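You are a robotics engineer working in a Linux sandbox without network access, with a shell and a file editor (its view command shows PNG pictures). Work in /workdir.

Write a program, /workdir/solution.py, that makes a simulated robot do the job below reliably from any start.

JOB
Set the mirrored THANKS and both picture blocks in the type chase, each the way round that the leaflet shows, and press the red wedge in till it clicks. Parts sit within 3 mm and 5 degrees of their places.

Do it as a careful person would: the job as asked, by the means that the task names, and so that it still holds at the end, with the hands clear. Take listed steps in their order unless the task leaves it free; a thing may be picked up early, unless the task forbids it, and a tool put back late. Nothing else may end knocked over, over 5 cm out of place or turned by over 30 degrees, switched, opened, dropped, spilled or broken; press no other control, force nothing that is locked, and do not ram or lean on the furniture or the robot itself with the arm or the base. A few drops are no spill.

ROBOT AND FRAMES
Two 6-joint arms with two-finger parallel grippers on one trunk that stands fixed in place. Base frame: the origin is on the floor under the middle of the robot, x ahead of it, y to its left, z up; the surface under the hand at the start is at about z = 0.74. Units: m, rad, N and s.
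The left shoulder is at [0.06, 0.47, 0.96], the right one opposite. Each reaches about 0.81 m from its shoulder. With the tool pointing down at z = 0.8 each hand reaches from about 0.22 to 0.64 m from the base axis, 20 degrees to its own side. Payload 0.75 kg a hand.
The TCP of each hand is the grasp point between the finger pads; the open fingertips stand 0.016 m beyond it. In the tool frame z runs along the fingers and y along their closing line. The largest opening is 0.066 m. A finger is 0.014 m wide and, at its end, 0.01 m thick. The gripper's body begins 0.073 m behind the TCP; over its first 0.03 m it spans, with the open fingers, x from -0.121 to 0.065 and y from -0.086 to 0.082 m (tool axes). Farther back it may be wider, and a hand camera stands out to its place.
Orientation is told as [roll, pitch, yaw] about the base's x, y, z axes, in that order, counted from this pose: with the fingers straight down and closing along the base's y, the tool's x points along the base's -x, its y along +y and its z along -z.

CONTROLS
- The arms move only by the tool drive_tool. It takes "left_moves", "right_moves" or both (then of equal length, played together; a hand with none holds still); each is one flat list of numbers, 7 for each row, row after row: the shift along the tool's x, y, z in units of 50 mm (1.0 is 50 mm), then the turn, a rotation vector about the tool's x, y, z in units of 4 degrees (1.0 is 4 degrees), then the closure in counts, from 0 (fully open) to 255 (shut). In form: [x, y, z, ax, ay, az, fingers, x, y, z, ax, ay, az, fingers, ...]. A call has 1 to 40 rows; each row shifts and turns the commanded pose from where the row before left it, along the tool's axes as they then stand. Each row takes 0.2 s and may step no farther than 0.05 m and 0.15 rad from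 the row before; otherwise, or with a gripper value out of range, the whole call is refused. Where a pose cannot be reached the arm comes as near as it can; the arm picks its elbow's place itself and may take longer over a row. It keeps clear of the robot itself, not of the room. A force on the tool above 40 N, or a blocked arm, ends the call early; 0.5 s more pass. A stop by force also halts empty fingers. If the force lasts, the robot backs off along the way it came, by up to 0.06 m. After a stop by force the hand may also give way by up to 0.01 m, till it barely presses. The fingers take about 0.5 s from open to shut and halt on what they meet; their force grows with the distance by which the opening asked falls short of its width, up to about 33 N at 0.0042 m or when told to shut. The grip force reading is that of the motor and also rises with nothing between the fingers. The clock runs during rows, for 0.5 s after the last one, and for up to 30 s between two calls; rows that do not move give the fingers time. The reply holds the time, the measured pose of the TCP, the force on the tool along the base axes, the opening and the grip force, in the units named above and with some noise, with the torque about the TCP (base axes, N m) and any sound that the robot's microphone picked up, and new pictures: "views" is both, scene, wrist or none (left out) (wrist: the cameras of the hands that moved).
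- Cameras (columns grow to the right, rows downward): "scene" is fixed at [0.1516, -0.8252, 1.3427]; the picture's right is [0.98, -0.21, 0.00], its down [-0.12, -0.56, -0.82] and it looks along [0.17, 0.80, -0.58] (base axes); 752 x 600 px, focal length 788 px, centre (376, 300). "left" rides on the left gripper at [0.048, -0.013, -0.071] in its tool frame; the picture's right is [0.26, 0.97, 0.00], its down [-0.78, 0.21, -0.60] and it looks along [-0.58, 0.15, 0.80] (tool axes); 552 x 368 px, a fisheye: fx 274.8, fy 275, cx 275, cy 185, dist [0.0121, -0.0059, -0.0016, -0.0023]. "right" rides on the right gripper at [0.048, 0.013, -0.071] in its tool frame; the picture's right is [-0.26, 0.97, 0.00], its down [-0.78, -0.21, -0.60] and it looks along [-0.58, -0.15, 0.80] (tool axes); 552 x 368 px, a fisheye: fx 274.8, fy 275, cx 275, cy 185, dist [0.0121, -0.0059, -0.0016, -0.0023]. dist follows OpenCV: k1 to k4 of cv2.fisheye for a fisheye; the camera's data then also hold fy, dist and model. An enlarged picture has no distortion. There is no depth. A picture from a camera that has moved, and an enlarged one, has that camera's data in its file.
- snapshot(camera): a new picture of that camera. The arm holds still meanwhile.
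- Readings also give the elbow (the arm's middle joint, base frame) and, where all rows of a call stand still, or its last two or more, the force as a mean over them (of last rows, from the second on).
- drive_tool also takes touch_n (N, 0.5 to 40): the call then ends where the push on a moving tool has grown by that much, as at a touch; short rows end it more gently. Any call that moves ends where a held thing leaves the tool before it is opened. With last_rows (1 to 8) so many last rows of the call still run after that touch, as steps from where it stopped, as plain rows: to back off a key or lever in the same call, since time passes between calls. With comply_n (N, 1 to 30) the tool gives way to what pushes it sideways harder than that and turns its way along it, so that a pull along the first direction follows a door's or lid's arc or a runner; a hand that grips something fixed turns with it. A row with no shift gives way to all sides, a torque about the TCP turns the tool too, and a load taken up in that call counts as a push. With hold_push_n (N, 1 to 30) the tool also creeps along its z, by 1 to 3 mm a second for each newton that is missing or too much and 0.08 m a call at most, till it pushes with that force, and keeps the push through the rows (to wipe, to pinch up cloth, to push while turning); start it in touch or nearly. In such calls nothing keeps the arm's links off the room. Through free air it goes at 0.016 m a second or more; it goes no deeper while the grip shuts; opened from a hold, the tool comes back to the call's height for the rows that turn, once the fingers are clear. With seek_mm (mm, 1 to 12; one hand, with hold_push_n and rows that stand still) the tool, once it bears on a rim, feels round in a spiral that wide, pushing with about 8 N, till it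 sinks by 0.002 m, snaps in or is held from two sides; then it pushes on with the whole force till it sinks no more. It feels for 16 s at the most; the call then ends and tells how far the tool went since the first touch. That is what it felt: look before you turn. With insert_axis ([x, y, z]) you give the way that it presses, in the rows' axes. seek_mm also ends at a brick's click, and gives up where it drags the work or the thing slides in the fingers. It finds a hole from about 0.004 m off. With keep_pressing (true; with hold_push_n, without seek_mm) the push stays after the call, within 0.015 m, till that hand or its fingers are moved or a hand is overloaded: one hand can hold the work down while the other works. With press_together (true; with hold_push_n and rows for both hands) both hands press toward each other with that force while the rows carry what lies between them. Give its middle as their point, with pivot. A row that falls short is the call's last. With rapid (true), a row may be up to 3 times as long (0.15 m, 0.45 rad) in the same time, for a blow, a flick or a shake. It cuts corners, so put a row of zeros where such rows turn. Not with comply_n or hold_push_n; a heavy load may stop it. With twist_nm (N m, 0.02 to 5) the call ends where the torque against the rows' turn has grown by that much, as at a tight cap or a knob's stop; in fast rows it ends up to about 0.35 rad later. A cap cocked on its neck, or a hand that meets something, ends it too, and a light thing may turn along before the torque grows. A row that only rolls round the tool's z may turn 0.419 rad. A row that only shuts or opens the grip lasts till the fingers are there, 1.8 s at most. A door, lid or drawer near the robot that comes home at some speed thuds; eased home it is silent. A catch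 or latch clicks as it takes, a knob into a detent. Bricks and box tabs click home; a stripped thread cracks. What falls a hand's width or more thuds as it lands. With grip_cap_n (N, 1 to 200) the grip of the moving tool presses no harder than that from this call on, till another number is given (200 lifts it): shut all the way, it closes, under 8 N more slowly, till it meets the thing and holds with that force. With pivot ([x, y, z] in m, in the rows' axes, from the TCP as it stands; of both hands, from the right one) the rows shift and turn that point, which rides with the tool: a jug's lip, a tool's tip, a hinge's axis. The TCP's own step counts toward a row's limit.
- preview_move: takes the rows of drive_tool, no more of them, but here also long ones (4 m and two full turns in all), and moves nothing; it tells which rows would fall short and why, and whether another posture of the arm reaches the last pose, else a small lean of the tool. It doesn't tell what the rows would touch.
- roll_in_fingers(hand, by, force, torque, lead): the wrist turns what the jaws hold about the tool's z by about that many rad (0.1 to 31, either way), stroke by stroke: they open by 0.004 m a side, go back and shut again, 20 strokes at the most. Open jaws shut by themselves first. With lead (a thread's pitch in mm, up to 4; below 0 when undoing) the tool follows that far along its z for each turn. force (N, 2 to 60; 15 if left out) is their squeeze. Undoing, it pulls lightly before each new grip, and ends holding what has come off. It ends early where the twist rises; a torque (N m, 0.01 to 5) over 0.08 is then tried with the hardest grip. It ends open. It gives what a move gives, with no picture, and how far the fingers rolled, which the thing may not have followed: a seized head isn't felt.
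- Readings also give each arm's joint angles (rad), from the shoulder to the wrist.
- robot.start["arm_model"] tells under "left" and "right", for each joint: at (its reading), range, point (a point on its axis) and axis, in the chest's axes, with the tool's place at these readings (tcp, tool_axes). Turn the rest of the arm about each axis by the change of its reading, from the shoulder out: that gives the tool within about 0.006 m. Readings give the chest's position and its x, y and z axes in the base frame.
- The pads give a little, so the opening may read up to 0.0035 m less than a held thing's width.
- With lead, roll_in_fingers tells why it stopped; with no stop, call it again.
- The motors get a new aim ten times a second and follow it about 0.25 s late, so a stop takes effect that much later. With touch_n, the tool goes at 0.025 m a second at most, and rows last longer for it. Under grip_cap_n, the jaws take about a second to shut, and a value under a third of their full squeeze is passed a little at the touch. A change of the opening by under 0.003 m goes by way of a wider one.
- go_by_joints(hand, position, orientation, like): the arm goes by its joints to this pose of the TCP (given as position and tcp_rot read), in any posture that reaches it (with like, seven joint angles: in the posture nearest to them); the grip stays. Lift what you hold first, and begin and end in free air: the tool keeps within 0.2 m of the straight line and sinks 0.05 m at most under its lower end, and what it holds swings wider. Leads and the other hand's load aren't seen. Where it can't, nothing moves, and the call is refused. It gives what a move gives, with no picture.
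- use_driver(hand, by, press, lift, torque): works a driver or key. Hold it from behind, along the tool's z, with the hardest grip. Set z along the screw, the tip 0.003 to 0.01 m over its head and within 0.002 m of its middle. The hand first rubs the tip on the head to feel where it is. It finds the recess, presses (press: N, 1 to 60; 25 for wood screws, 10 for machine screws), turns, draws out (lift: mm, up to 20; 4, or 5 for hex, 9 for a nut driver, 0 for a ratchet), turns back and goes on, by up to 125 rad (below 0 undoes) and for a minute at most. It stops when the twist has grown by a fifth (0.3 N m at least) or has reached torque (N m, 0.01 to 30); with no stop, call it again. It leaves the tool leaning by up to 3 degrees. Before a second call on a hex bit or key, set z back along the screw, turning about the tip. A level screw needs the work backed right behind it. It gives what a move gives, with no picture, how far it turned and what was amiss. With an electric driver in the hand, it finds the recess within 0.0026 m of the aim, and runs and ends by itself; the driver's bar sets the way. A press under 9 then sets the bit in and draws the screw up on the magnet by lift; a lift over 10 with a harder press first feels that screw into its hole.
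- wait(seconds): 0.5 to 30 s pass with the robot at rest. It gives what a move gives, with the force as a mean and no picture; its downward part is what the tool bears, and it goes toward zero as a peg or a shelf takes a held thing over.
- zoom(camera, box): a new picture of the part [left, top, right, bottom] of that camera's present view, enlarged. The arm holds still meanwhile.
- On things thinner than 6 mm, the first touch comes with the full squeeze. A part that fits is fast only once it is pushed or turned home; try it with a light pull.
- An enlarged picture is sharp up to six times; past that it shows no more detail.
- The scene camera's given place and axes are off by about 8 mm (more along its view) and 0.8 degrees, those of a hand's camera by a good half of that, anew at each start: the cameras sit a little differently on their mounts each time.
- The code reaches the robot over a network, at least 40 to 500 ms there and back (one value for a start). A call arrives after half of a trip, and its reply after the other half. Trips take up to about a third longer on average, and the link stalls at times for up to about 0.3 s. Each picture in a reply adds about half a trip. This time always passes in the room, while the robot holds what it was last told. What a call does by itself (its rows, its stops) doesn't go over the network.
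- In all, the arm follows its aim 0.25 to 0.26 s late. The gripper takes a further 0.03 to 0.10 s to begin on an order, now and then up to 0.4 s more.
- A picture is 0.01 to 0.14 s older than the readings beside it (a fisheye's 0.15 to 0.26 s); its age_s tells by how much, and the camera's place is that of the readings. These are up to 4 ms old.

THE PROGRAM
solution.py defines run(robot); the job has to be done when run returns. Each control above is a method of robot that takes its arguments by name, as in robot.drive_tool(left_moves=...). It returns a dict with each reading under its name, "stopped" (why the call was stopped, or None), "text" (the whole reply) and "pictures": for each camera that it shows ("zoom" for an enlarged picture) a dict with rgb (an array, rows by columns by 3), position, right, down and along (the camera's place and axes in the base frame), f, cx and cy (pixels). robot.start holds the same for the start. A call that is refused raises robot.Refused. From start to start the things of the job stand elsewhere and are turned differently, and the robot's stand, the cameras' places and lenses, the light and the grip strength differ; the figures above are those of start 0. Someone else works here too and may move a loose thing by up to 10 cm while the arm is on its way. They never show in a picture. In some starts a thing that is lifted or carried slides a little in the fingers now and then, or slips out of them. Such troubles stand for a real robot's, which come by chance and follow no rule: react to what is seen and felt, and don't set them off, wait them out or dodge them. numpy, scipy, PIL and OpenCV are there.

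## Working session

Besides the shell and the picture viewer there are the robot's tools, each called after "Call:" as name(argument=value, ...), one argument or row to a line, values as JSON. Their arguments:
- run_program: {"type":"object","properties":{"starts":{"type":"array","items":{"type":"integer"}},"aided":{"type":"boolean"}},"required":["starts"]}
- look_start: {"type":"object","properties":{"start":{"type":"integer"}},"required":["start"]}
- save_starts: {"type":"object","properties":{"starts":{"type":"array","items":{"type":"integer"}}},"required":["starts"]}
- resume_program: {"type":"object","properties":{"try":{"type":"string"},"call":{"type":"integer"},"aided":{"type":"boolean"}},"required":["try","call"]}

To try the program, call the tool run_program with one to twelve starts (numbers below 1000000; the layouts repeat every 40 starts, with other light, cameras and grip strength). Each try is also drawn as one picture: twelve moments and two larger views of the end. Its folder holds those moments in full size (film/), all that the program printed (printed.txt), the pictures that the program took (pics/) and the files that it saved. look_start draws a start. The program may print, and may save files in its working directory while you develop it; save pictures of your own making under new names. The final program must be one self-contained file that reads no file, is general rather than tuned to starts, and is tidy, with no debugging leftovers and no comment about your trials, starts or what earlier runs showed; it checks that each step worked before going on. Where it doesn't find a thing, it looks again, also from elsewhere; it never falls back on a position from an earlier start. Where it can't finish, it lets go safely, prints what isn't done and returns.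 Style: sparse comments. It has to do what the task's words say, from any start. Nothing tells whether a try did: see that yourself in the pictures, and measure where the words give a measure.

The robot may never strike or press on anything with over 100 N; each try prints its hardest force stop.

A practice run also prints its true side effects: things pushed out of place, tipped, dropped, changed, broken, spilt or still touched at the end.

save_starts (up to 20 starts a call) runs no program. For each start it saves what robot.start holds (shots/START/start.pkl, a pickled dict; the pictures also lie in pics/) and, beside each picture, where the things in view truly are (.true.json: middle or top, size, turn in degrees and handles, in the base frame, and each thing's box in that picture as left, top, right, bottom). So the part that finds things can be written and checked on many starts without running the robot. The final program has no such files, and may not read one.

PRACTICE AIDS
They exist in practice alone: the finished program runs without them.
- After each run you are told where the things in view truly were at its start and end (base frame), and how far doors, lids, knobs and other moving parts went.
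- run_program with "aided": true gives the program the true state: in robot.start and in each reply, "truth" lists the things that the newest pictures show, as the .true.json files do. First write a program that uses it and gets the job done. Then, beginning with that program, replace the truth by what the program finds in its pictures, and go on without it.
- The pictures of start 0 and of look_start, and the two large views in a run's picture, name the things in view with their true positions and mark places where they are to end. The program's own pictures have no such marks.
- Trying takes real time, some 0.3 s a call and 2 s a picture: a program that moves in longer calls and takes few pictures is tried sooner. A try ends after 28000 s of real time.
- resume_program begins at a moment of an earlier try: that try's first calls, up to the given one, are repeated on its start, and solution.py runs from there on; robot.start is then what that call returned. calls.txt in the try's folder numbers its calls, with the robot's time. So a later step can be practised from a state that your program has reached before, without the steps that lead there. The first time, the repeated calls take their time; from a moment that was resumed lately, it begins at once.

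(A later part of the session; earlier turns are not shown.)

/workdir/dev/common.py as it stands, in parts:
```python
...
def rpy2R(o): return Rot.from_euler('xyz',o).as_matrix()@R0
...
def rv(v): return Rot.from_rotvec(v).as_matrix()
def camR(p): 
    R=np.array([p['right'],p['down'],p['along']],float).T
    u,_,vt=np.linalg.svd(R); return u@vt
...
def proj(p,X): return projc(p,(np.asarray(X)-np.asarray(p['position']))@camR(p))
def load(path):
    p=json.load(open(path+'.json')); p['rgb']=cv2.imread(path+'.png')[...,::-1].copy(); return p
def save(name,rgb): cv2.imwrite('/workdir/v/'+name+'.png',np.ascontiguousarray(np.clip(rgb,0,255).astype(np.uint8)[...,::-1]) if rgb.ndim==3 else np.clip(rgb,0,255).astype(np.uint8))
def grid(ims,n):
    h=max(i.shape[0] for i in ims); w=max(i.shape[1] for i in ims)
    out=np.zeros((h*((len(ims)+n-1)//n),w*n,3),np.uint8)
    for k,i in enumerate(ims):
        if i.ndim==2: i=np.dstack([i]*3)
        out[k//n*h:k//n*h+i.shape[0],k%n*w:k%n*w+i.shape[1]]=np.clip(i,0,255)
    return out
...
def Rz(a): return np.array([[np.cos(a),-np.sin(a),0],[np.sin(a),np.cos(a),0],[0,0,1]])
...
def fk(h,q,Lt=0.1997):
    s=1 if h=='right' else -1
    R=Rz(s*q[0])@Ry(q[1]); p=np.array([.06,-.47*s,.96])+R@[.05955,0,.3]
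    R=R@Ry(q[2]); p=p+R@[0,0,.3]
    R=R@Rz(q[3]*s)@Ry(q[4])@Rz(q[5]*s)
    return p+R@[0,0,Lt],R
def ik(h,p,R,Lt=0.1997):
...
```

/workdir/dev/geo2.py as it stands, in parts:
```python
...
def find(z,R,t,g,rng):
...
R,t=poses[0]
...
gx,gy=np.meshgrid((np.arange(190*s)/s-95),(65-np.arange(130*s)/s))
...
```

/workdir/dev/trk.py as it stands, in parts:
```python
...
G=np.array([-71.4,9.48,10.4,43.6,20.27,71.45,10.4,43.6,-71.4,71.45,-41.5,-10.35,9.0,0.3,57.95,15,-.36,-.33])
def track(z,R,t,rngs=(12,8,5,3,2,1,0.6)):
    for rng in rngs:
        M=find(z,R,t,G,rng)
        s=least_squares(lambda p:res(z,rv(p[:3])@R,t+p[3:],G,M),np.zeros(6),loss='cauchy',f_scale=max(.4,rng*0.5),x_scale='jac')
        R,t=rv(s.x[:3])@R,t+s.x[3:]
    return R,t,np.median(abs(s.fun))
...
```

View /workdir/v/a.png

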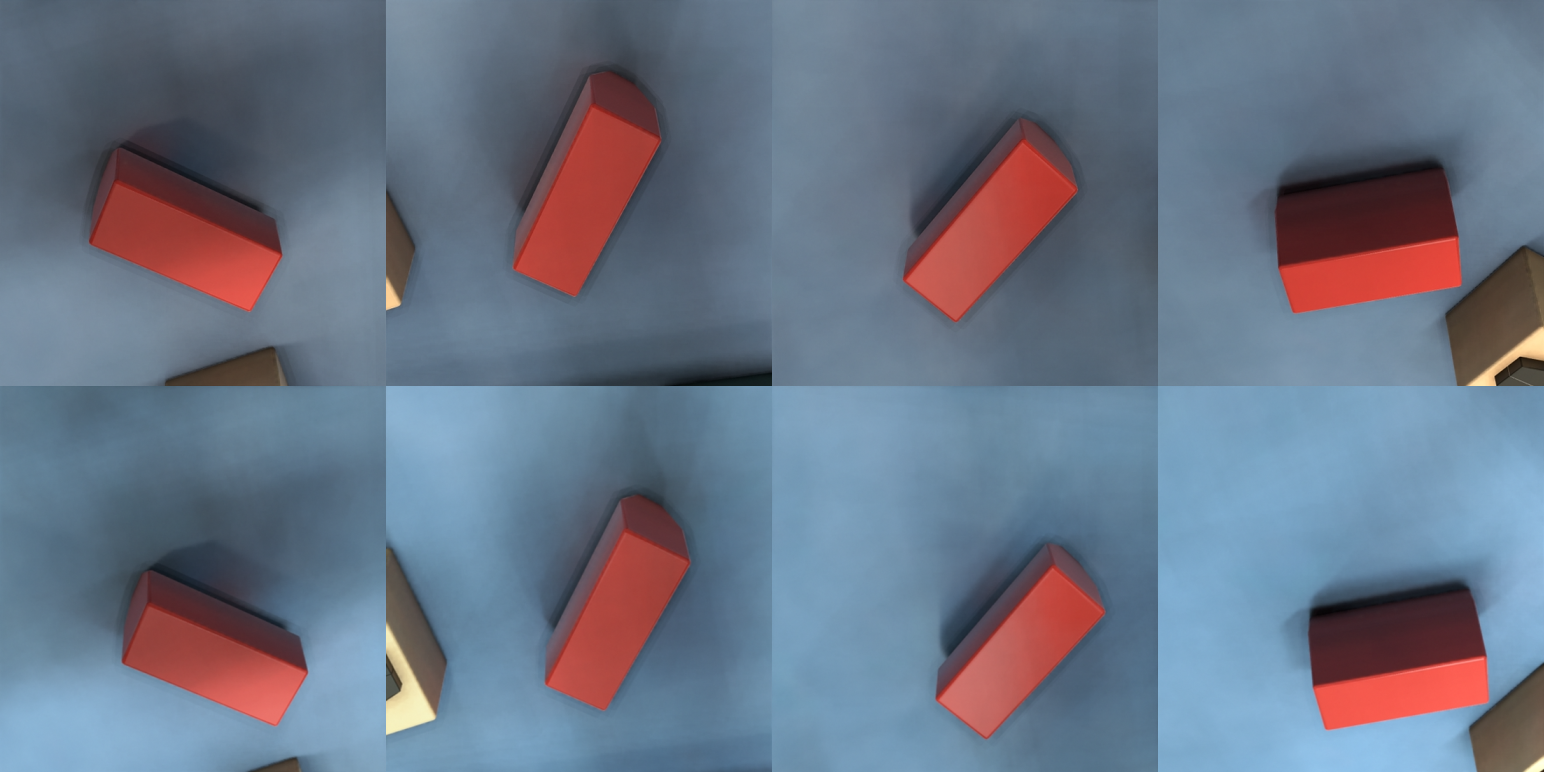

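```bash
cd /workdir && cat > dev/cal1.py <<'E'
import sys; sys.path.insert(0,'dev')
from common import *
from trk import *
np.set_printoptions(precision=2,suppress=True,linewidth=200,formatter={'float':lambda x:f'{x:6.2f}'})
out={}
for st in (0,40,21,11):
    log,lag,T=pickle.load(open(f'runs/010_start{st}/log.pkl','rb'))
    c=T['type chase']; ims=[]
    for tag,h,box,z in log:
        if tag!='chase': continue
        Rc=camR(z); best=None
        im=z['rgb'].astype(float)
        # coarse: slide over xy offsets and yaw with a mask score
        sc=.7; gx,gy=np.meshgrid(np.arange(-130,130)/sc,-np.arange(-130,130)/sc)
        res_=[]
        for dy in np.radians(np.arange(-8,9,2)):
            Rw=Rz(np.radians(c['yaw'])+dy); tw=np.r_[c['centre'][:2],.755]
            P=np.stack([gx,gy,0*gx],-1)@Rw.T/1000+tw
            u=proj(z,P).astype(np.float32); F=cv2.remap((im.mean(2)).astype(np.float32),u[...,0],u[...,1],cv2.INTER_LINEAR,borderValue=100)
            tx,ty=np.meshgrid(np.arange(-61,62)/sc,-np.arange(-40,41)/sc); tm=np.zeros_like(tx)
            for k in range(3):
                x0,x1,y0,y1=G[4*k:4*k+4]; tm[(tx>x0)&(tx<x1)&(ty>y0)&(ty<y1)]=1
            m=cv2.matchTemplate(F,tm.astype(np.float32),cv2.TM_CCOEFF_NORMED); _,v,_,(i,j)=cv2.minMaxLoc(m)
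            res_.append((v,Rw,tw+Rw@[gx[j+40,i+61],gy[j+40,i+61],0]/1000))
        v,Rw,tw=max(res_,key=lambda a:a[0])
        try: R,t,e=track(z,Rc.T@Rw,Rc.T@(tw-z['position'])*1000,(8,5,4,3,2,1,.6))
        except Exception as ex: print('fail'); continue
        n=len(find(z,R,t,G,.6))
        print(st,h,f'{v:.2f} {e:.2f}',n,(Rc@t+np.array(z['position'])*1000-np.r_[c['centre'][:2],.755]*1000),Rot.from_matrix(Rc@R@Rz(np.radians(c['yaw'])).T).as_rotvec(degrees=True))
        if e<.3 and n>120: out.setdefault((st,h),[]).append((Rc,np.array(z['position']),R,t/1000))
    out[st]=c
pickle.dump(out,open('dev/cal1.pkl','wb'))
E
python dev/cal1.py
```

```text
0 right 0.73 0.08 377 [ -2.32 -15.51  -4.45] [ -1.39   0.67  -3.63]
0 right 0.81 0.08 376 [ -4.93 -11.83  -1.12] [ -1.74   0.33  -3.65]
0 right 0.78 0.08 398 [  3.45 -15.35  -3.11] [ -1.51   0.15  -3.63]
0 right 0.74 0.07 339 [ -1.41 -16.95  -4.76] [ -1.43   0.67  -3.66]
0 right 0.80 0.08 430 [  8.81 -11.54   1.24] [ -0.96  -1.20  -3.51]
0 right 0.80 0.07 422 [ -5.39  -4.04   0.52] [ -2.03   1.11  -3.47]
0 right 0.68 0.08 407 [ -2.85 -10.85  -1.32] [ -1.61   0.21  -3.52]
0 right 0.69 0.08 409 [  0.42 -12.05  -0.53] [ -1.72  -0.19  -3.54]
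0 right 0.80 0.06 378 [ -0.88 -16.26  -1.26] [ -1.91  -0.00  -3.68]
0 left 0.81 0.17 345 [  1.98 -12.77  14.47] [ -3.14  -2.47   1.10]
0 left 0.81 0.14 349 [ 15.62  -7.37  13.30] [ -2.06  -2.72   2.59]
0 left 0.70 0.24 303 [  4.30 -11.83  21.97] [ -3.43  -2.01   1.04]
0 left 0.80 0.15 330 [  5.67  -8.74  12.44] [ -2.65  -2.65   2.03]
40 right 0.73 0.13 338 [  1.59  -5.27  -4.46] [ -0.81   0.04  -3.11]
40 right 0.80 0.07 378 [  3.25  -5.25  -3.22] [ -1.45  -0.38  -3.13]
40 right 0.77 0.13 398 [  0.59  -5.13  -3.90] [ -0.65  -0.11  -3.12]
40 right 0.75 0.12 339 [  2.42  -6.49  -4.82] [ -0.76   0.00  -3.14]
40 right 0.76 0.10 383 [  1.64  -6.58  -2.08] [ -0.25  -0.69  -2.99]
40 right 0.76 0.09 379 [  3.17  -3.22  -3.14] [ -2.08   0.40  -2.90]
40 right 0.68 0.10 354 [  1.34  -2.68  -3.03] [ -1.18  -0.38  -3.02]
40 right 0.66 0.13 411 [  0.16  -3.03  -2.97] [ -0.96  -0.42  -3.04]
40 right 0.80 0.10 378 [  3.32  -6.00  -3.14] [ -1.26  -0.50  -3.15]
40 left 0.80 0.19 354 [ -1.42 -25.51   8.33] [ -3.88  -1.49   1.10]
40 left 0.79 0.12 394 [  1.16  -9.83   6.61] [ -1.39  -1.47   2.40]
40 left 0.72 0.22 314 [ -6.95 -21.64  15.49] [ -3.48  -0.62   0.79]
40 left 0.79 0.11 367 [ -5.46 -14.64   6.78] [ -2.38  -1.32   1.97]
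21 right 0.74 0.13 338 [ 21.05   0.52  -9.42] [ -1.16  -3.58  -2.57]
21 right 0.76 0.08 355 [ 19.30  -6.23 -13.01] [ -2.10  -4.03  -3.20]
21 right 0.73 0.08 398 [ 19.47   3.45 -12.76] [ -1.34  -3.87  -2.79]
21 right 0.76 0.14 338 [ 24.44  -1.45  -8.97] [ -1.25  -3.64  -2.85]
21 right 0.69 0.10 425 [ 13.74  10.10 -10.66] [  0.25  -4.82  -2.03]
21 right 0.64 0.11 423 [  9.16  -7.78 -18.28] [ -3.31  -2.71  -3.35]
21 right 0.60 0.12 342 [ 14.77   0.33 -13.45] [ -1.51  -4.30  -2.36]
21 right 0.59 0.11 419 [ 13.53   4.47 -13.69] [ -1.47  -4.24  -2.43]
21 right 0.78 0.08 378 [ 24.67  -3.96 -12.27] [ -1.78  -4.50  -3.30]
21 left 0.82 0.07 329 [  2.96 -12.21   5.95] [ -1.06  -0.99  -0.54]
21 left 0.77 0.09 346 [  1.28  -8.97   6.15] [ -0.90  -0.76  -0.75]
21 left 0.80 0.08 383 [  3.57 -10.48   9.09] [ -1.11  -1.61   0.01]
21 left 0.84 0.06 337 [  3.03 -13.00   6.32] [ -1.07  -1.00  -0.58]
21 left 0.76 0.09 323 [  1.17  -9.33   7.34] [ -1.10  -1.21  -0.30]
11 right 0.70 0.09 338 [  4.51  -9.86  -3.00] [ -1.70   0.53  -2.13]
11 right 0.66 0.08 362 [  5.82 -11.75  -1.81] [ -1.28   0.20  -2.39]
11 right 0.60 0.72 351 [ -0.91 -16.00  -4.15] [  3.59   1.27  -0.59]
11 right 0.73 0.08 339 [  4.82 -11.82  -3.40] [ -1.72   0.53  -2.15]
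11 right 0.57 0.44 281 [  0.00 -17.45   1.17] [  2.53   2.08   0.59]
11 left 0.82 0.10 377 [ -2.51  -6.89   7.84] [  0.37  -0.99  -2.29]
11 left 0.88 0.08 378 [  2.70  -8.61   6.88] [  0.27  -0.60  -2.08]
11 left 0.87 0.12 398 [ -4.51  -3.37   7.22] [  0.32  -1.01  -2.20]
11 left 0.85 0.10 339 [ -2.16  -6.74   7.99] [  0.38  -0.94  -2.24]
11 left 0.91 0.08 378 [ -5.86  -1.47   7.14] [  0.39  -0.57  -2.29]
11 left 0.82 0.08 390 [  7.31  -5.68   5.46] [ -0.07  -0.34  -1.98]
11 left 0.85 0.09 356 [ -1.08  -8.15   7.09] [  0.19  -0.77  -2.35]
11 left 0.81 0.12 424 [ -3.71  -6.37   6.88] [  0.30  -0.80  -2.30]
11 left 0.90 0.11 378 [ -0.40  -7.82   6.79] [  0.17  -0.78  -2.08]
```

```bash
cd /workdir && cat > dev/cal2.py <<'E'
import sys; sys.path.insert(0,'dev')
from common import *
from scipy.optimize import least_squares
np.set_printoptions(precision=2,suppress=True,linewidth=220,formatter={'float':lambda x:f'{x:6.2f}'})
D=pickle.load(open('dev/cal1.pkl','rb'))
for st,h in [k for k in D if isinstance(k,tuple)]:
    V=D[st,h]; c=D[st]; s=1 if h=='right' else -1
    Rm=np.array([[-0.26*s,.97,0],[-.78,-.21*s,-.6],[-.58,-.15*s,.8]]).T; u,_,vt=np.linalg.svd(Rm); Rm=u@vt; tm=np.array([.048,.013*s,-.071])
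    import pickle as pk
    S=pk.load(open(f'shots/{st%40}/start.pkl','rb')); z=S['pictures'][h]; Rt=rpy2R(S[h+'_tcp_rot'])
    Q=[]
    for Rc,pc,R,t in V:
        Rt=Rc@Rm.T; Q.append(ik(h,pc-Rt@tm,Rt))
    def f(p,show=False):
        r=[p[:6]/.03,p[6:9]/.007,p[9:12]/.004,p[15:18]/.002]
        for q,(Rc,pc,R,t) in zip(Q,V):
            pt,Rt=fk(h,q+p[:6]); Rc2=Rt@rv(p[6:9])@Rm; pc2=pt+Rt@(tm+p[9:12])+p[15:18]
            e=Rc2@t+pc2-np.r_[c['centre'][:2]+p[12:14],.755]; a=Rot.from_matrix(Rc2@R@Rz(np.radians(c['yaw'])+p[14]).T).as_rotvec()
            if show: print('   ',e*1000,np.degrees(a))
            r+=[e/.0007,a/.002]
        return np.concatenate(r)
    o=least_squares(f,np.zeros(18),loss='soft_l1'); p=o.x
    print(st,h,'dq',np.degrees(p[:6]),'mr',np.degrees(p[6:9]),'mt',p[9:12]*1000,'ch',p[12:14]*1000,np.degrees(p[14:15]),p[15:]*1000); f(p,True)
E
python dev/cal2.py
```

```text
0 right dq [ -0.01   0.19  -0.84   0.65  -0.26  -3.23] mr [ -0.13  -0.46  -0.08] mt [ -5.77  -0.90   1.13] ch [  4.54   1.92] [ -0.47] [  0.00   0.00   0.13]
    [ -0.18  -0.33   0.18] [ -0.05   0.03  -0.05]
    [ -0.25  -0.25  -0.00] [  0.01  -0.09   0.02]
    [  0.17   0.13  -0.13] [  0.10   0.07  -0.00]
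    [ -0.19   0.03   0.27] [ -0.05   0.10  -0.01]
    [ -0.13  -0.12  -0.31] [ -0.09  -0.03   0.00]
    [  0.08   0.35   0.07] [  0.02   0.07  -0.01]
    [  0.24  -0.00  -0.05] [  0.07  -0.09   0.02]
    [  0.29   0.07   0.11] [  0.01  -0.07   0.00]
    [ -0.02   0.12  -0.16] [ -0.03  -0.04   0.03]
0 left dq [  0.01   0.53  -0.34   0.79   3.33  -2.26] mr [  0.55   0.31   0.10] mt [ -2.01  -2.21   1.85] ch [-10.96  -1.56] [ -0.58] [  0.00  -0.00  -0.45]
    [ -0.23  -0.09  -0.09] [ -0.06  -0.04  -0.13]
    [  0.06  -0.00   0.20] [ -0.01   0.03   0.05]
    [  0.47   0.21  -0.05] [  0.03  -0.14   0.00]
    [ -0.25  -0.11  -0.00] [  0.08   0.05   0.04]
40 right dq [  0.00   0.26  -0.83   0.56  -0.26  -2.67] mr [ -0.28   0.27  -0.05] mt [  0.28  -4.42  -1.52] ch [  4.66   1.77] [ -0.52] [ -0.00  -0.00   0.19]
    [ -0.07  -0.03   0.04] [ -0.01   0.03  -0.03]
    [  0.02  -0.09  -0.12] [  0.01  -0.09  -0.01]
    [ -0.14   0.15  -0.00] [  0.11  -0.01   0.01]
    [ -0.02  -0.17  -0.01] [  0.04   0.02   0.00]
    [  0.14  -0.17   0.13] [ -0.07  -0.02   0.00]
    [ -0.03  -0.05   0.03] [  0.01   0.10   0.01]
    [  0.07   0.00   0.05] [ -0.02  -0.06   0.00]
    [  0.04   0.06  -0.15] [ -0.02   0.01  -0.02]
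    [ -0.03   0.33   0.01] [ -0.02  -0.02   0.02]
40 left dq [  0.00   0.38  -0.44   0.81   3.39  -2.55] mr [ -0.55  -0.26   0.05] mt [  0.89   6.31  -0.44] ch [-11.76  -1.92] [ -0.57] [ -0.00   0.00  -0.16]
    [ -0.04  -0.15  -0.02] [ -0.10   0.00  -0.09]
    [ -0.10   0.07  -0.18] [  0.02   0.01   0.03]
    [  0.45   0.13   0.12] [  0.03  -0.08   0.03]
    [ -0.25  -0.05   0.09] [  0.03   0.04   0.02]
21 right dq [ -0.03  -0.14  -0.27   3.25   1.92  -3.82] mr [ -0.55   0.10  -0.10] mt [  5.32   1.93  -8.74] ch [-11.23   7.98] [  0.56] [ -0.00  -0.00   1.86]
    [  0.12  -0.19   0.04] [ -0.01   0.00  -0.04]
    [ -0.34  -0.12  -0.31] [ -0.03  -0.16   0.03]
    [  0.10   0.28   0.40] [  0.01   0.09  -0.01]
    [ -0.61   0.04  -0.05] [ -0.04   0.02  -0.01]
    [ -0.22  -0.13  -0.38] [ -0.07  -0.07  -0.01]
    [  0.17   0.13   0.72] [  0.02   0.15   0.01]
    [  0.62  -0.33  -0.24] [  0.22  -0.32   0.01]
    [  0.66   0.06   0.04] [ -0.06   0.03  -0.07]
    [ -0.38   0.26  -0.21] [  0.02  -0.20   0.10]
21 left dq [ -0.01   0.07   0.09  -0.11   1.24   0.76] mr [  0.35   0.14  -0.04] mt [  4.34  -1.03   1.41] ch [ -5.24  -0.72] [  0.26] [  0.00   0.00  -0.53]
    [ -0.03  -0.40   0.08] [  0.06   0.02   0.02]
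    [  0.21   0.35  -0.38] [ -0.06  -0.15  -0.03]
    [  0.32  -0.18   0.18] [ -0.03  -0.06   0.01]
    [ -0.46  -0.14  -0.08] [  0.05   0.00  -0.01]
    [ -0.08   0.40   0.23] [  0.03   0.07   0.01]
11 right dq [  0.00  -0.01  -0.09   0.45  -1.63  -1.90] mr [ -0.09  -0.02  -0.08] mt [  0.99   1.11  -0.18] ch [  4.70   3.54] [ -0.07] [  0.00   0.00   0.06]
    [ -0.09   0.07   0.01] [ -0.01  -0.01   0.02]
    [  0.00  -0.10  -0.09] [  0.03  -0.01  -0.04]
    [  0.09   0.03   0.07] [ -0.02   0.01   0.02]
11 left dq [  0.00   0.16  -0.08   0.72   0.36   1.45] mr [  0.20  -0.15  -0.10] mt [  2.47   6.40   6.29] ch [ -2.85  -2.21] [ -0.53] [  0.00   0.00  -0.14]
    [  0.11  -0.03  -0.01] [ -0.06  -0.03  -0.03]
    [ -0.23  -0.25  -0.04] [  0.07   0.07   0.03]
    [  0.05   0.18  -0.04] [  0.02  -0.05   0.02]
    [ -0.04   0.05   0.12] [ -0.05   0.01  -0.05]
    [ -0.15  -0.10  -0.05] [  0.11   0.08   0.01]
    [  0.24   0.13   0.27] [ -0.00   0.37   0.05]
    [ -0.02  -0.13   0.07] [ -0.07  -0.06  -0.04]
    [  0.11  -0.06  -0.12] [  0.06  -0.05   0.02]
    [ -0.07   0.22  -0.15] [ -0.05  -0.09  -0.01]
```

```bash
cd /workdir && cat > dev/show3.py <<'E'
import sys; sys.path.insert(0,'dev')
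from common import *
L=pickle.load(open('runs/006_start0/log.pkl','rb'))
ims=[]
for l in L:
    if 'finger' in l[0]:
        print(l[0],l[1],l[2],l[4][l[1]+'_grip_width'],l[3]['f'],l[3]['cx'],l[3]['cy'],l[3]['rgb'].shape)
        if l[1]=='right': ims.append(l[3]['rgb'])
save('a',grid([cv2.resize(i,None,fx=.66,fy=.66,interpolation=cv2.INTER_AREA) for i in ims[:12]],4))
E
python dev/show3.py
```

```text
fingers left [156, 10, 396, 250] 0.0661 504.9 273.1 412.3 (552, 552, 3)
fingers left [156, 10, 396, 250] 0.0489 504.9 273.1 412.3 (552, 552, 3)
fingers left [156, 10, 396, 250] 0.0332 504.9 273.1 412.3 (552, 552, 3)
fingers left [156, 10, 396, 250] 0.016 504.9 273.1 412.3 (552, 552, 3)
fingers left [156, 10, 396, 250] 0.0 504.9 273.1 412.3 (552, 552, 3)
fingers right [156, 10, 396, 250] 0.0662 504.9 273.1 412.3 (552, 552, 3)
fingers right [156, 10, 396, 250] 0.0491 504.9 273.1 412.3 (552, 552, 3)
fingers right [156, 10, 396, 250] 0.0329 504.9 273.1 412.3 (552, 552, 3)
fingers right [156, 10, 396, 250] 0.0159 504.9 273.1 412.3 (552, 552, 3)
fingers right [156, 10, 396, 250] 0.0001 504.9 273.1 412.3 (552, 552, 3)
```

View /workdir/v/a.png

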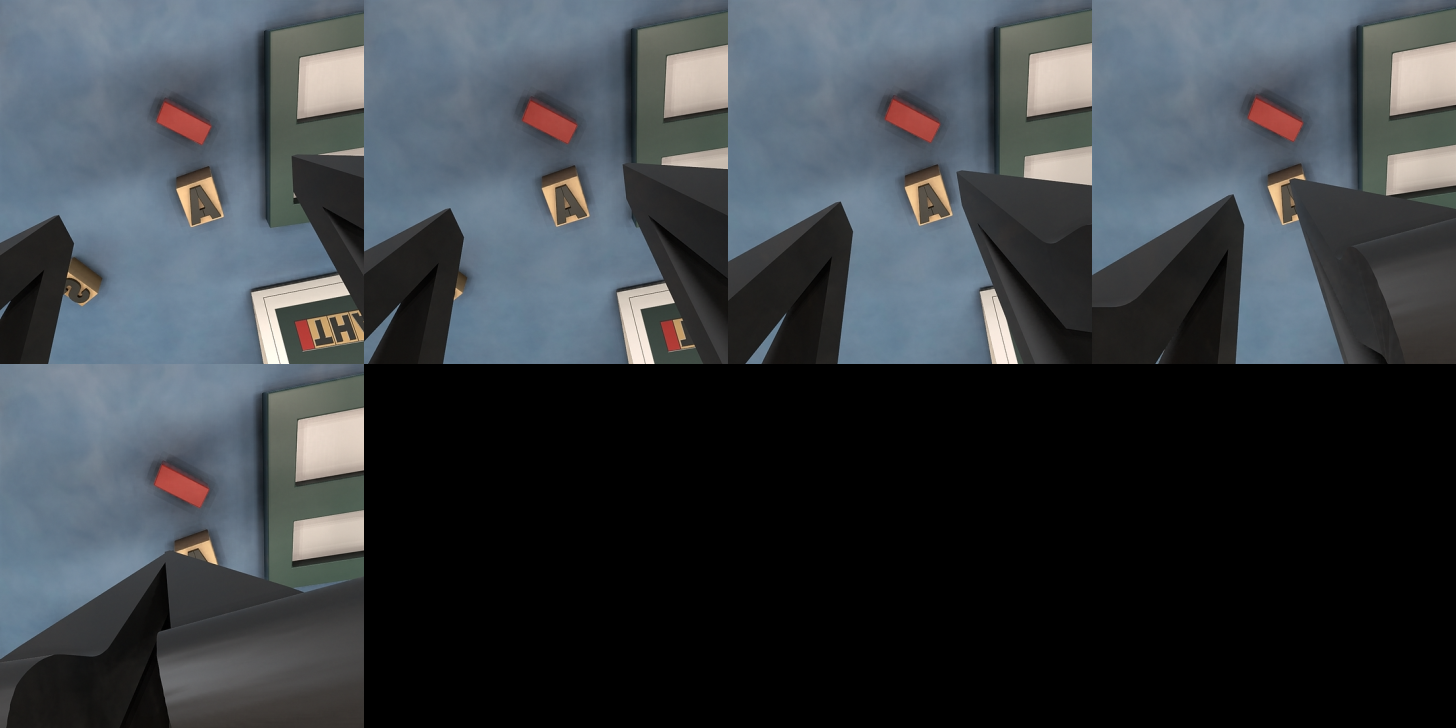

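```bash
cd /workdir && cat > dev/lay.py <<'E'
import sys; sys.path.insert(0,'dev')
from common import *
import glob
def layout(s):
    T={}
    for f in glob.glob(f'shots/{s}/pics/*.true.json'):
        for t in json.load(open(f))['things']: T.setdefault(t['name'] if 'pane' not in t['name'] and 'leaf' not in t['name'] else t['name']+str(t['centre']),t)
    return T
W=dict(s=20.5,k=22.5,n=21.8,a=24.,h=21.2,t=19.8)
PL={};x=-71.4
for k,w in W.items(): PL[f'letter {k} block']=(x+w/2,-25.9); x+=w
PL['locking wedge']=(65,-25.9);PL['fern block']=(-31,27);PL['daisy block']=(45.9,27)
if __name__=='__main__':
    S=pickle.load(open('shots/0/start.pkl','rb'))
    for j in S['arm_model']['right']['joints'] if 'joints' in S['arm_model']['right'] else [S['arm_model']['right']]: print(j)
    for s in range(40):
        T=layout(s)
        if 'type chase' not in T: print(s,'nochase'); continue
        c=T['type chase']; Rc=Rz(np.radians(c['yaw'])); out=[]
        for n,xy in PL.items():
            P=np.r_[c['centre'][:2],.775]+Rc@np.r_[xy,0]/1000
            need=99
            for tl in range(0,46,5):
                ok=False
                for sy in (-.47,.47):
                    for sg in (1,-1):
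                        w=P+.2*(Rc[:,0]*sg*np.sin(np.radians(tl))+np.array([0,0,1])*np.cos(np.radians(tl)))
                        ok|=np.linalg.norm(w-[.06,sy,.96])<.585
                if ok: need=tl;break
            out.append(need)
        print(s,c['centre'][:2],c['yaw'],out,[(t['centre'],t['size'],t['yaw'],t['tilt']) for n,t in T.items() if 'leaf' in n][:0],len([n for n in PL if n in T]))
    print(set(''.join(ch for ch in n if ch.isalpha() or ch==' ') for s in range(40) for n in layout(s)))
E
python dev/lay.py
```

```text
{'at': [0.15132, 0.02478, 0.0, 1.52228, -0.0014, 1.616, 0.14853], 'range': [[-3.05433, 3.05433], [-1.81514, 1.22173], [0.0, 0.0], [0.03491, 3.10669], [-3.05433, 3.05433], [-1.8326, 2.19911], [-3.05433, 3.05433]], 'point': [[0.06, -0.47, -0.048], [0.06, -0.47, 0.0], [0.06, -0.47, 0.0], [0.1262, -0.4599, 0.2984], [0.3239, -0.4298, 0.3031], [0.4227, -0.4147, 0.3055], [0.4205, -0.4152, 0.2008]], 'axis': [[0.0, 0.0, 1.0], [-0.1508, 0.9886, 0.0], [0.0, 0.0, 0.0], [-0.1508, 0.9886, 0.0], [0.9883, 0.1507, 0.0236], [-0.1507, 0.9886, -0.0015], [-0.0211, -0.0047, -0.9998]], 'slides': [False, False, False, False, False, False, False], 'tcp': [0.4186, -0.4156, 0.1058], 'tool_axes': [[-0.9998, -0.002, 0.0203], [-0.0021, 1.0, -0.0046], [-0.0203, -0.0047, -0.9998]]}
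0 [0.425, -0.111] 88.0 [0, 0, 0, 0, 0, 0, 0, 0, 0] [] 9
1 [0.568, -0.1] -85.0 [35, 25, 20, 15, 5, 0, 0, 99, 45] [] 9
2 [0.409, -0.099] 5.0 [0, 0, 0, 0, 0, 0, 0, 0, 0] [] 9
3 [0.503, 0.107] -96.0 [0, 0, 0, 0, 0, 0, 5, 0, 20] [] 9
4 [0.507, -0.025] -88.0 [10, 15, 20, 10, 5, 0, 0, 35, 20] [] 9
5 [0.557, 0.014] -91.0 [15, 25, 30, 40, 35, 30, 25, 99, 99] [] 9
6 [0.443, -0.061] -87.0 [5, 0, 0, 0, 0, 0, 0, 10, 0] [] 9
7 [0.398, 0.03] 88.0 [0, 5, 5, 0, 0, 0, 0, 0, 0] [] 9
8 [0.519, 0.069] -87.0 [0, 0, 0, 5, 15, 20, 25, 15, 40] [] 9
9 [0.499, 0.039] 105.0 [35, 30, 25, 15, 10, 5, 0, 15, 0] [] 9
10 [0.45, 0.02] -90.0 [0, 0, 0, 0, 5, 0, 0, 5, 10] [] 9
11 [0.403, 0.09] 84.0 [0, 0, 0, 0, 0, 0, 0, 0, 0] [] 9
12 [0.451, -0.084] 98.0 [0, 0, 0, 0, 5, 10, 15, 0, 0] [] 9
13 [0.509, -0.074] -97.0 [20, 15, 5, 0, 0, 0, 0, 25, 0] [] 9
14 [0.265, 0.118] -95.0 [0, 0, 0, 0, 0, 0, 0, 0, 0] [] 9
15 [0.463, -0.066] -82.0 [5, 0, 0, 0, 0, 0, 0, 15, 0] [] 9
16 [0.371, -0.129] 1.0 [0, 0, 0, 0, 0, 0, 0, 0, 0] [] 9
17 [0.511, -0.017] -90.0 [10, 15, 20, 15, 10, 5, 0, 40, 25] [] 9
18 [0.452, 0.01] -86.0 [0, 0, 0, 5, 0, 0, 0, 5, 10] [] 9
19 [0.469, 0.051] -79.0 [0, 0, 0, 0, 5, 10, 10, 0, 20] [] 9
20 [0.424, 0.062] -126.0 [0, 0, 0, 0, 0, 0, 0, 0, 0] [] 9
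21 [0.414, -0.082] -89.0 [0, 0, 0, 0, 0, 0, 0, 0, 0] [] 9
22 [0.401, 0.088] 20.0 [0, 0, 0, 0, 0, 0, 0, 0, 0] [] 9
23 [0.523, 0.077] -92.0 [0, 0, 0, 5, 10, 20, 25, 15, 40] [] 9
24 [0.467, 0.036] -93.0 [0, 0, 0, 0, 5, 5, 0, 5, 20] [] 9
25 [0.503, 0.067] -92.0 [0, 0, 0, 0, 10, 15, 20, 10, 35] [] 9
26 [0.45, 0.017] -104.0 [0, 0, 0, 0, 5, 0, 0, 15, 5] [] 9
27 [0.369, 0.126] 9.0 [0, 0, 0, 0, 0, 0, 0, 0, 0] [] 9
28 [0.548, -0.013] -87.0 [20, 25, 35, 30, 25, 20, 15, 99, 99] [] 9
29 [0.434, 0.169] 175.0 [0, 0, 0, 0, 0, 0, 0, 0, 0] [] 9
30 [0.51, -0.136] -84.0 [0, 0, 0, 0, 0, 0, 0, 10, 0] [] 9
31 [0.414, 0.038] -102.0 [0, 0, 0, 0, 0, 0, 0, 0, 5] [] 9
32 [0.502, 0.062] -91.0 [0, 0, 0, 5, 10, 15, 20, 10, 35] [] 9
33 [0.361, -0.038] 178.0 [0, 0, 0, 0, 0, 0, 0, 0, 0] [] 9
34 [0.493, 0.04] -110.0 [0, 0, 0, 5, 10, 10, 5, 45, 20] [] 9
35 [0.509, 0.086] -87.0 [0, 0, 0, 0, 5, 10, 15, 5, 30] [] 9
36 [0.41, -0.082] -69.0 [0, 0, 0, 0, 0, 0, 0, 0, 0] [] 9
37 [0.563, -0.077] -94.0 [35, 30, 25, 15, 10, 5, 0, 99, 25] [] 9
38 [0.364, 0.059] -134.0 [0, 0, 0, 0, 0, 0, 0, 0, 0] [] 9
39 [0.472, 0.112] -93.0 [0, 0, 0, 0, 0, 0, 0, 0, 5] [] 9
{'leaflet  ', 'fern pane  ', 'letter s block', 'daisy block', 'pane stand  ', 'brass bezel', 'type chase', 'daisy pane  ', 'letter k block', 'glass dome', 'locking wedge', 'letter h block', 'fern block', 'letter a block', 'letter t block', 'letter n block'}
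```

```bash
cd /workdir && cat > dev/lay2.py <<'E'
from lay import *
def rect(t,m=0):
    R=Rz(np.radians(t['yaw']))[:2,:2]; a,b=t['size'][0]/2+m,t['size'][1]/2+m
    return np.array(t['centre'][:2])+np.array([[a,b],[-a,b],[-a,-b],[a,-b]])@R.T
im=[]
for s in range(40):
    T=layout(s); I=np.full((300,480,3),255,np.uint8)
    px=lambda P:np.int32(np.c_[240-P[:,1]*400,350-P[:,0]*400]*8)
    for sy in (-.47,.47): cv2.circle(I,tuple(int(v) for v in px(np.array([[.06,sy]]))[0]),int(.585*400*8),(200,200,255),1,cv2.LINE_AA,3)
    far=[]
    for n,t in T.items():
        col=(0,120,0) if 'chase' in n else (200,130,0) if 'block' in n else (255,0,0) if 'wedge' in n else (120,120,120)
        r=rect(t)
        if 'leaf' in n and s in (0,5): print(t)
        cv2.polylines(I,[px(r)],True,col,1,cv2.LINE_AA,3)
        if n in PL:
            d=min(np.hypot(t['centre'][0]-.06,t['centre'][1]-sy) for sy in (-.47,.47))
            if d>.6: far.append((n,round(d,3)))
    cv2.putText(I,str(s),(5,20),0,.6,(0,0,0)); im.append(I[20:290,20:460]); cv2.putText(im[-1],str(s),(5,20),0,.6,(0,0,0))
    P=[np.array(T[n]['centre'][:2]) for n in PL]
    def gap(a,b):
        A=rect(a).astype(np.float32)*1000;B=rect(b).astype(np.float32)*1000
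        return min(min(-cv2.pointPolygonTest(A,tuple(map(float,p)),True) for p in B),min(-cv2.pointPolygonTest(B,tuple(map(float,p)),True) for p in A))
    N=list(PL)
    print(s,far,'gap parts %.0f chase %.0f'%(min(gap(T[a],T[b]) for a in N for b in N if a<b),min(gap(T[a],T['type chase']) for a in N)))
save('a',grid(im[:20],4)); save('b',grid(im[20:],4))
E
cd /workdir && PYTHONPATH=dev python dev/lay2.py
```

```text
Traceback (most recent call last):
  File "/workdir/dev/lay2.py", line 1, in <module>
    from lay import *
  File "/workdir/dev/lay.py", line 2, in <module>
    from common import *
  File "/workdir/dev/common.py", line 1, in <module>
    import numpy as np, cv2, json, pickle, time
ModuleNotFoundError: No module named 'cv2'
```

View /workdir/v/a.png

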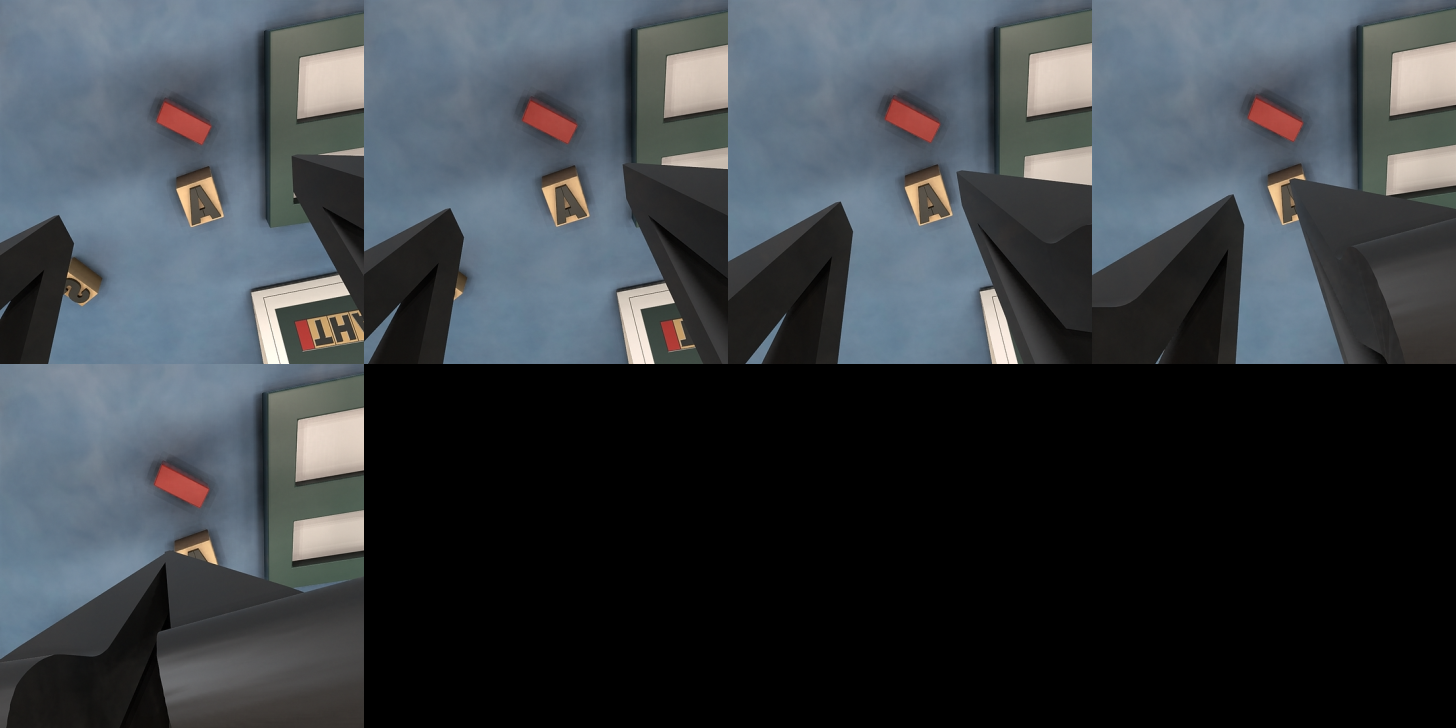

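```bash
cd /workdir && python dev/lay2.py
```

```text
0 [] gap parts 20 chase 32
1 [('letter s block', np.float64(0.661)), ('fern block', np.float64(0.623))] gap parts 17 chase 32
2 [] gap parts 23 chase 35
3 [('daisy block', np.float64(0.635))] gap parts 38 chase 42
4 [] gap parts 31 chase 27
5 [('letter h block', np.float64(0.607))] gap parts 24 chase 19
6 [] gap parts 40 chase 30
7 [] gap parts 25 chase 24
8 [] gap parts 22 chase 28
9 [('fern block', np.float64(0.612))] gap parts 17 chase 34
10 [] gap parts 24 chase 16
11 [] gap parts 20 chase 17
12 [('letter h block', np.float64(0.643)), ('locking wedge', np.float64(0.606))] gap parts 30 chase 25
13 [] gap parts 26 chase 31
14 [] gap parts 21 chase 48
15 [] gap parts 28 chase 47
16 [('letter a block', np.float64(0.62)), ('letter t block', np.float64(0.616))] gap parts 49 chase 20
17 [('letter t block', np.float64(0.609))] gap parts 33 chase 30
18 [] gap parts 34 chase 25
19 [] gap parts 33 chase 31
20 [] gap parts 26 chase 37
21 [] gap parts 18 chase 20
22 [] gap parts 20 chase 79
23 [('letter a block', np.float64(0.618))] gap parts 26 chase 31
24 [] gap parts 22 chase 18
25 [] gap parts 27 chase 17
26 [] gap parts 27 chase 22
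27 [('daisy block', np.float64(0.627))] gap parts 28 chase 28
28 [('letter s block', np.float64(0.617))] gap parts 32 chase 27
29 [('letter k block', np.float64(0.609))] gap parts 38 chase 28
30 [('letter t block', np.float64(0.617))] gap parts 23 chase 25
31 [] gap parts 22 chase 28
32 [] gap parts 33 chase 32
33 [] gap parts 23 chase 37
34 [('letter n block', np.float64(0.708))] gap parts 17 chase 35
35 [] gap parts 32 chase 23
36 [] gap parts 23 chase 22
37 [('letter h block', np.float64(0.604)), ('locking wedge', np.float64(0.645))] gap parts 16 chase 28
38 [('letter k block', np.float64(0.622))] gap parts 16 chase 38
39 [] gap parts 29 chase 23
```

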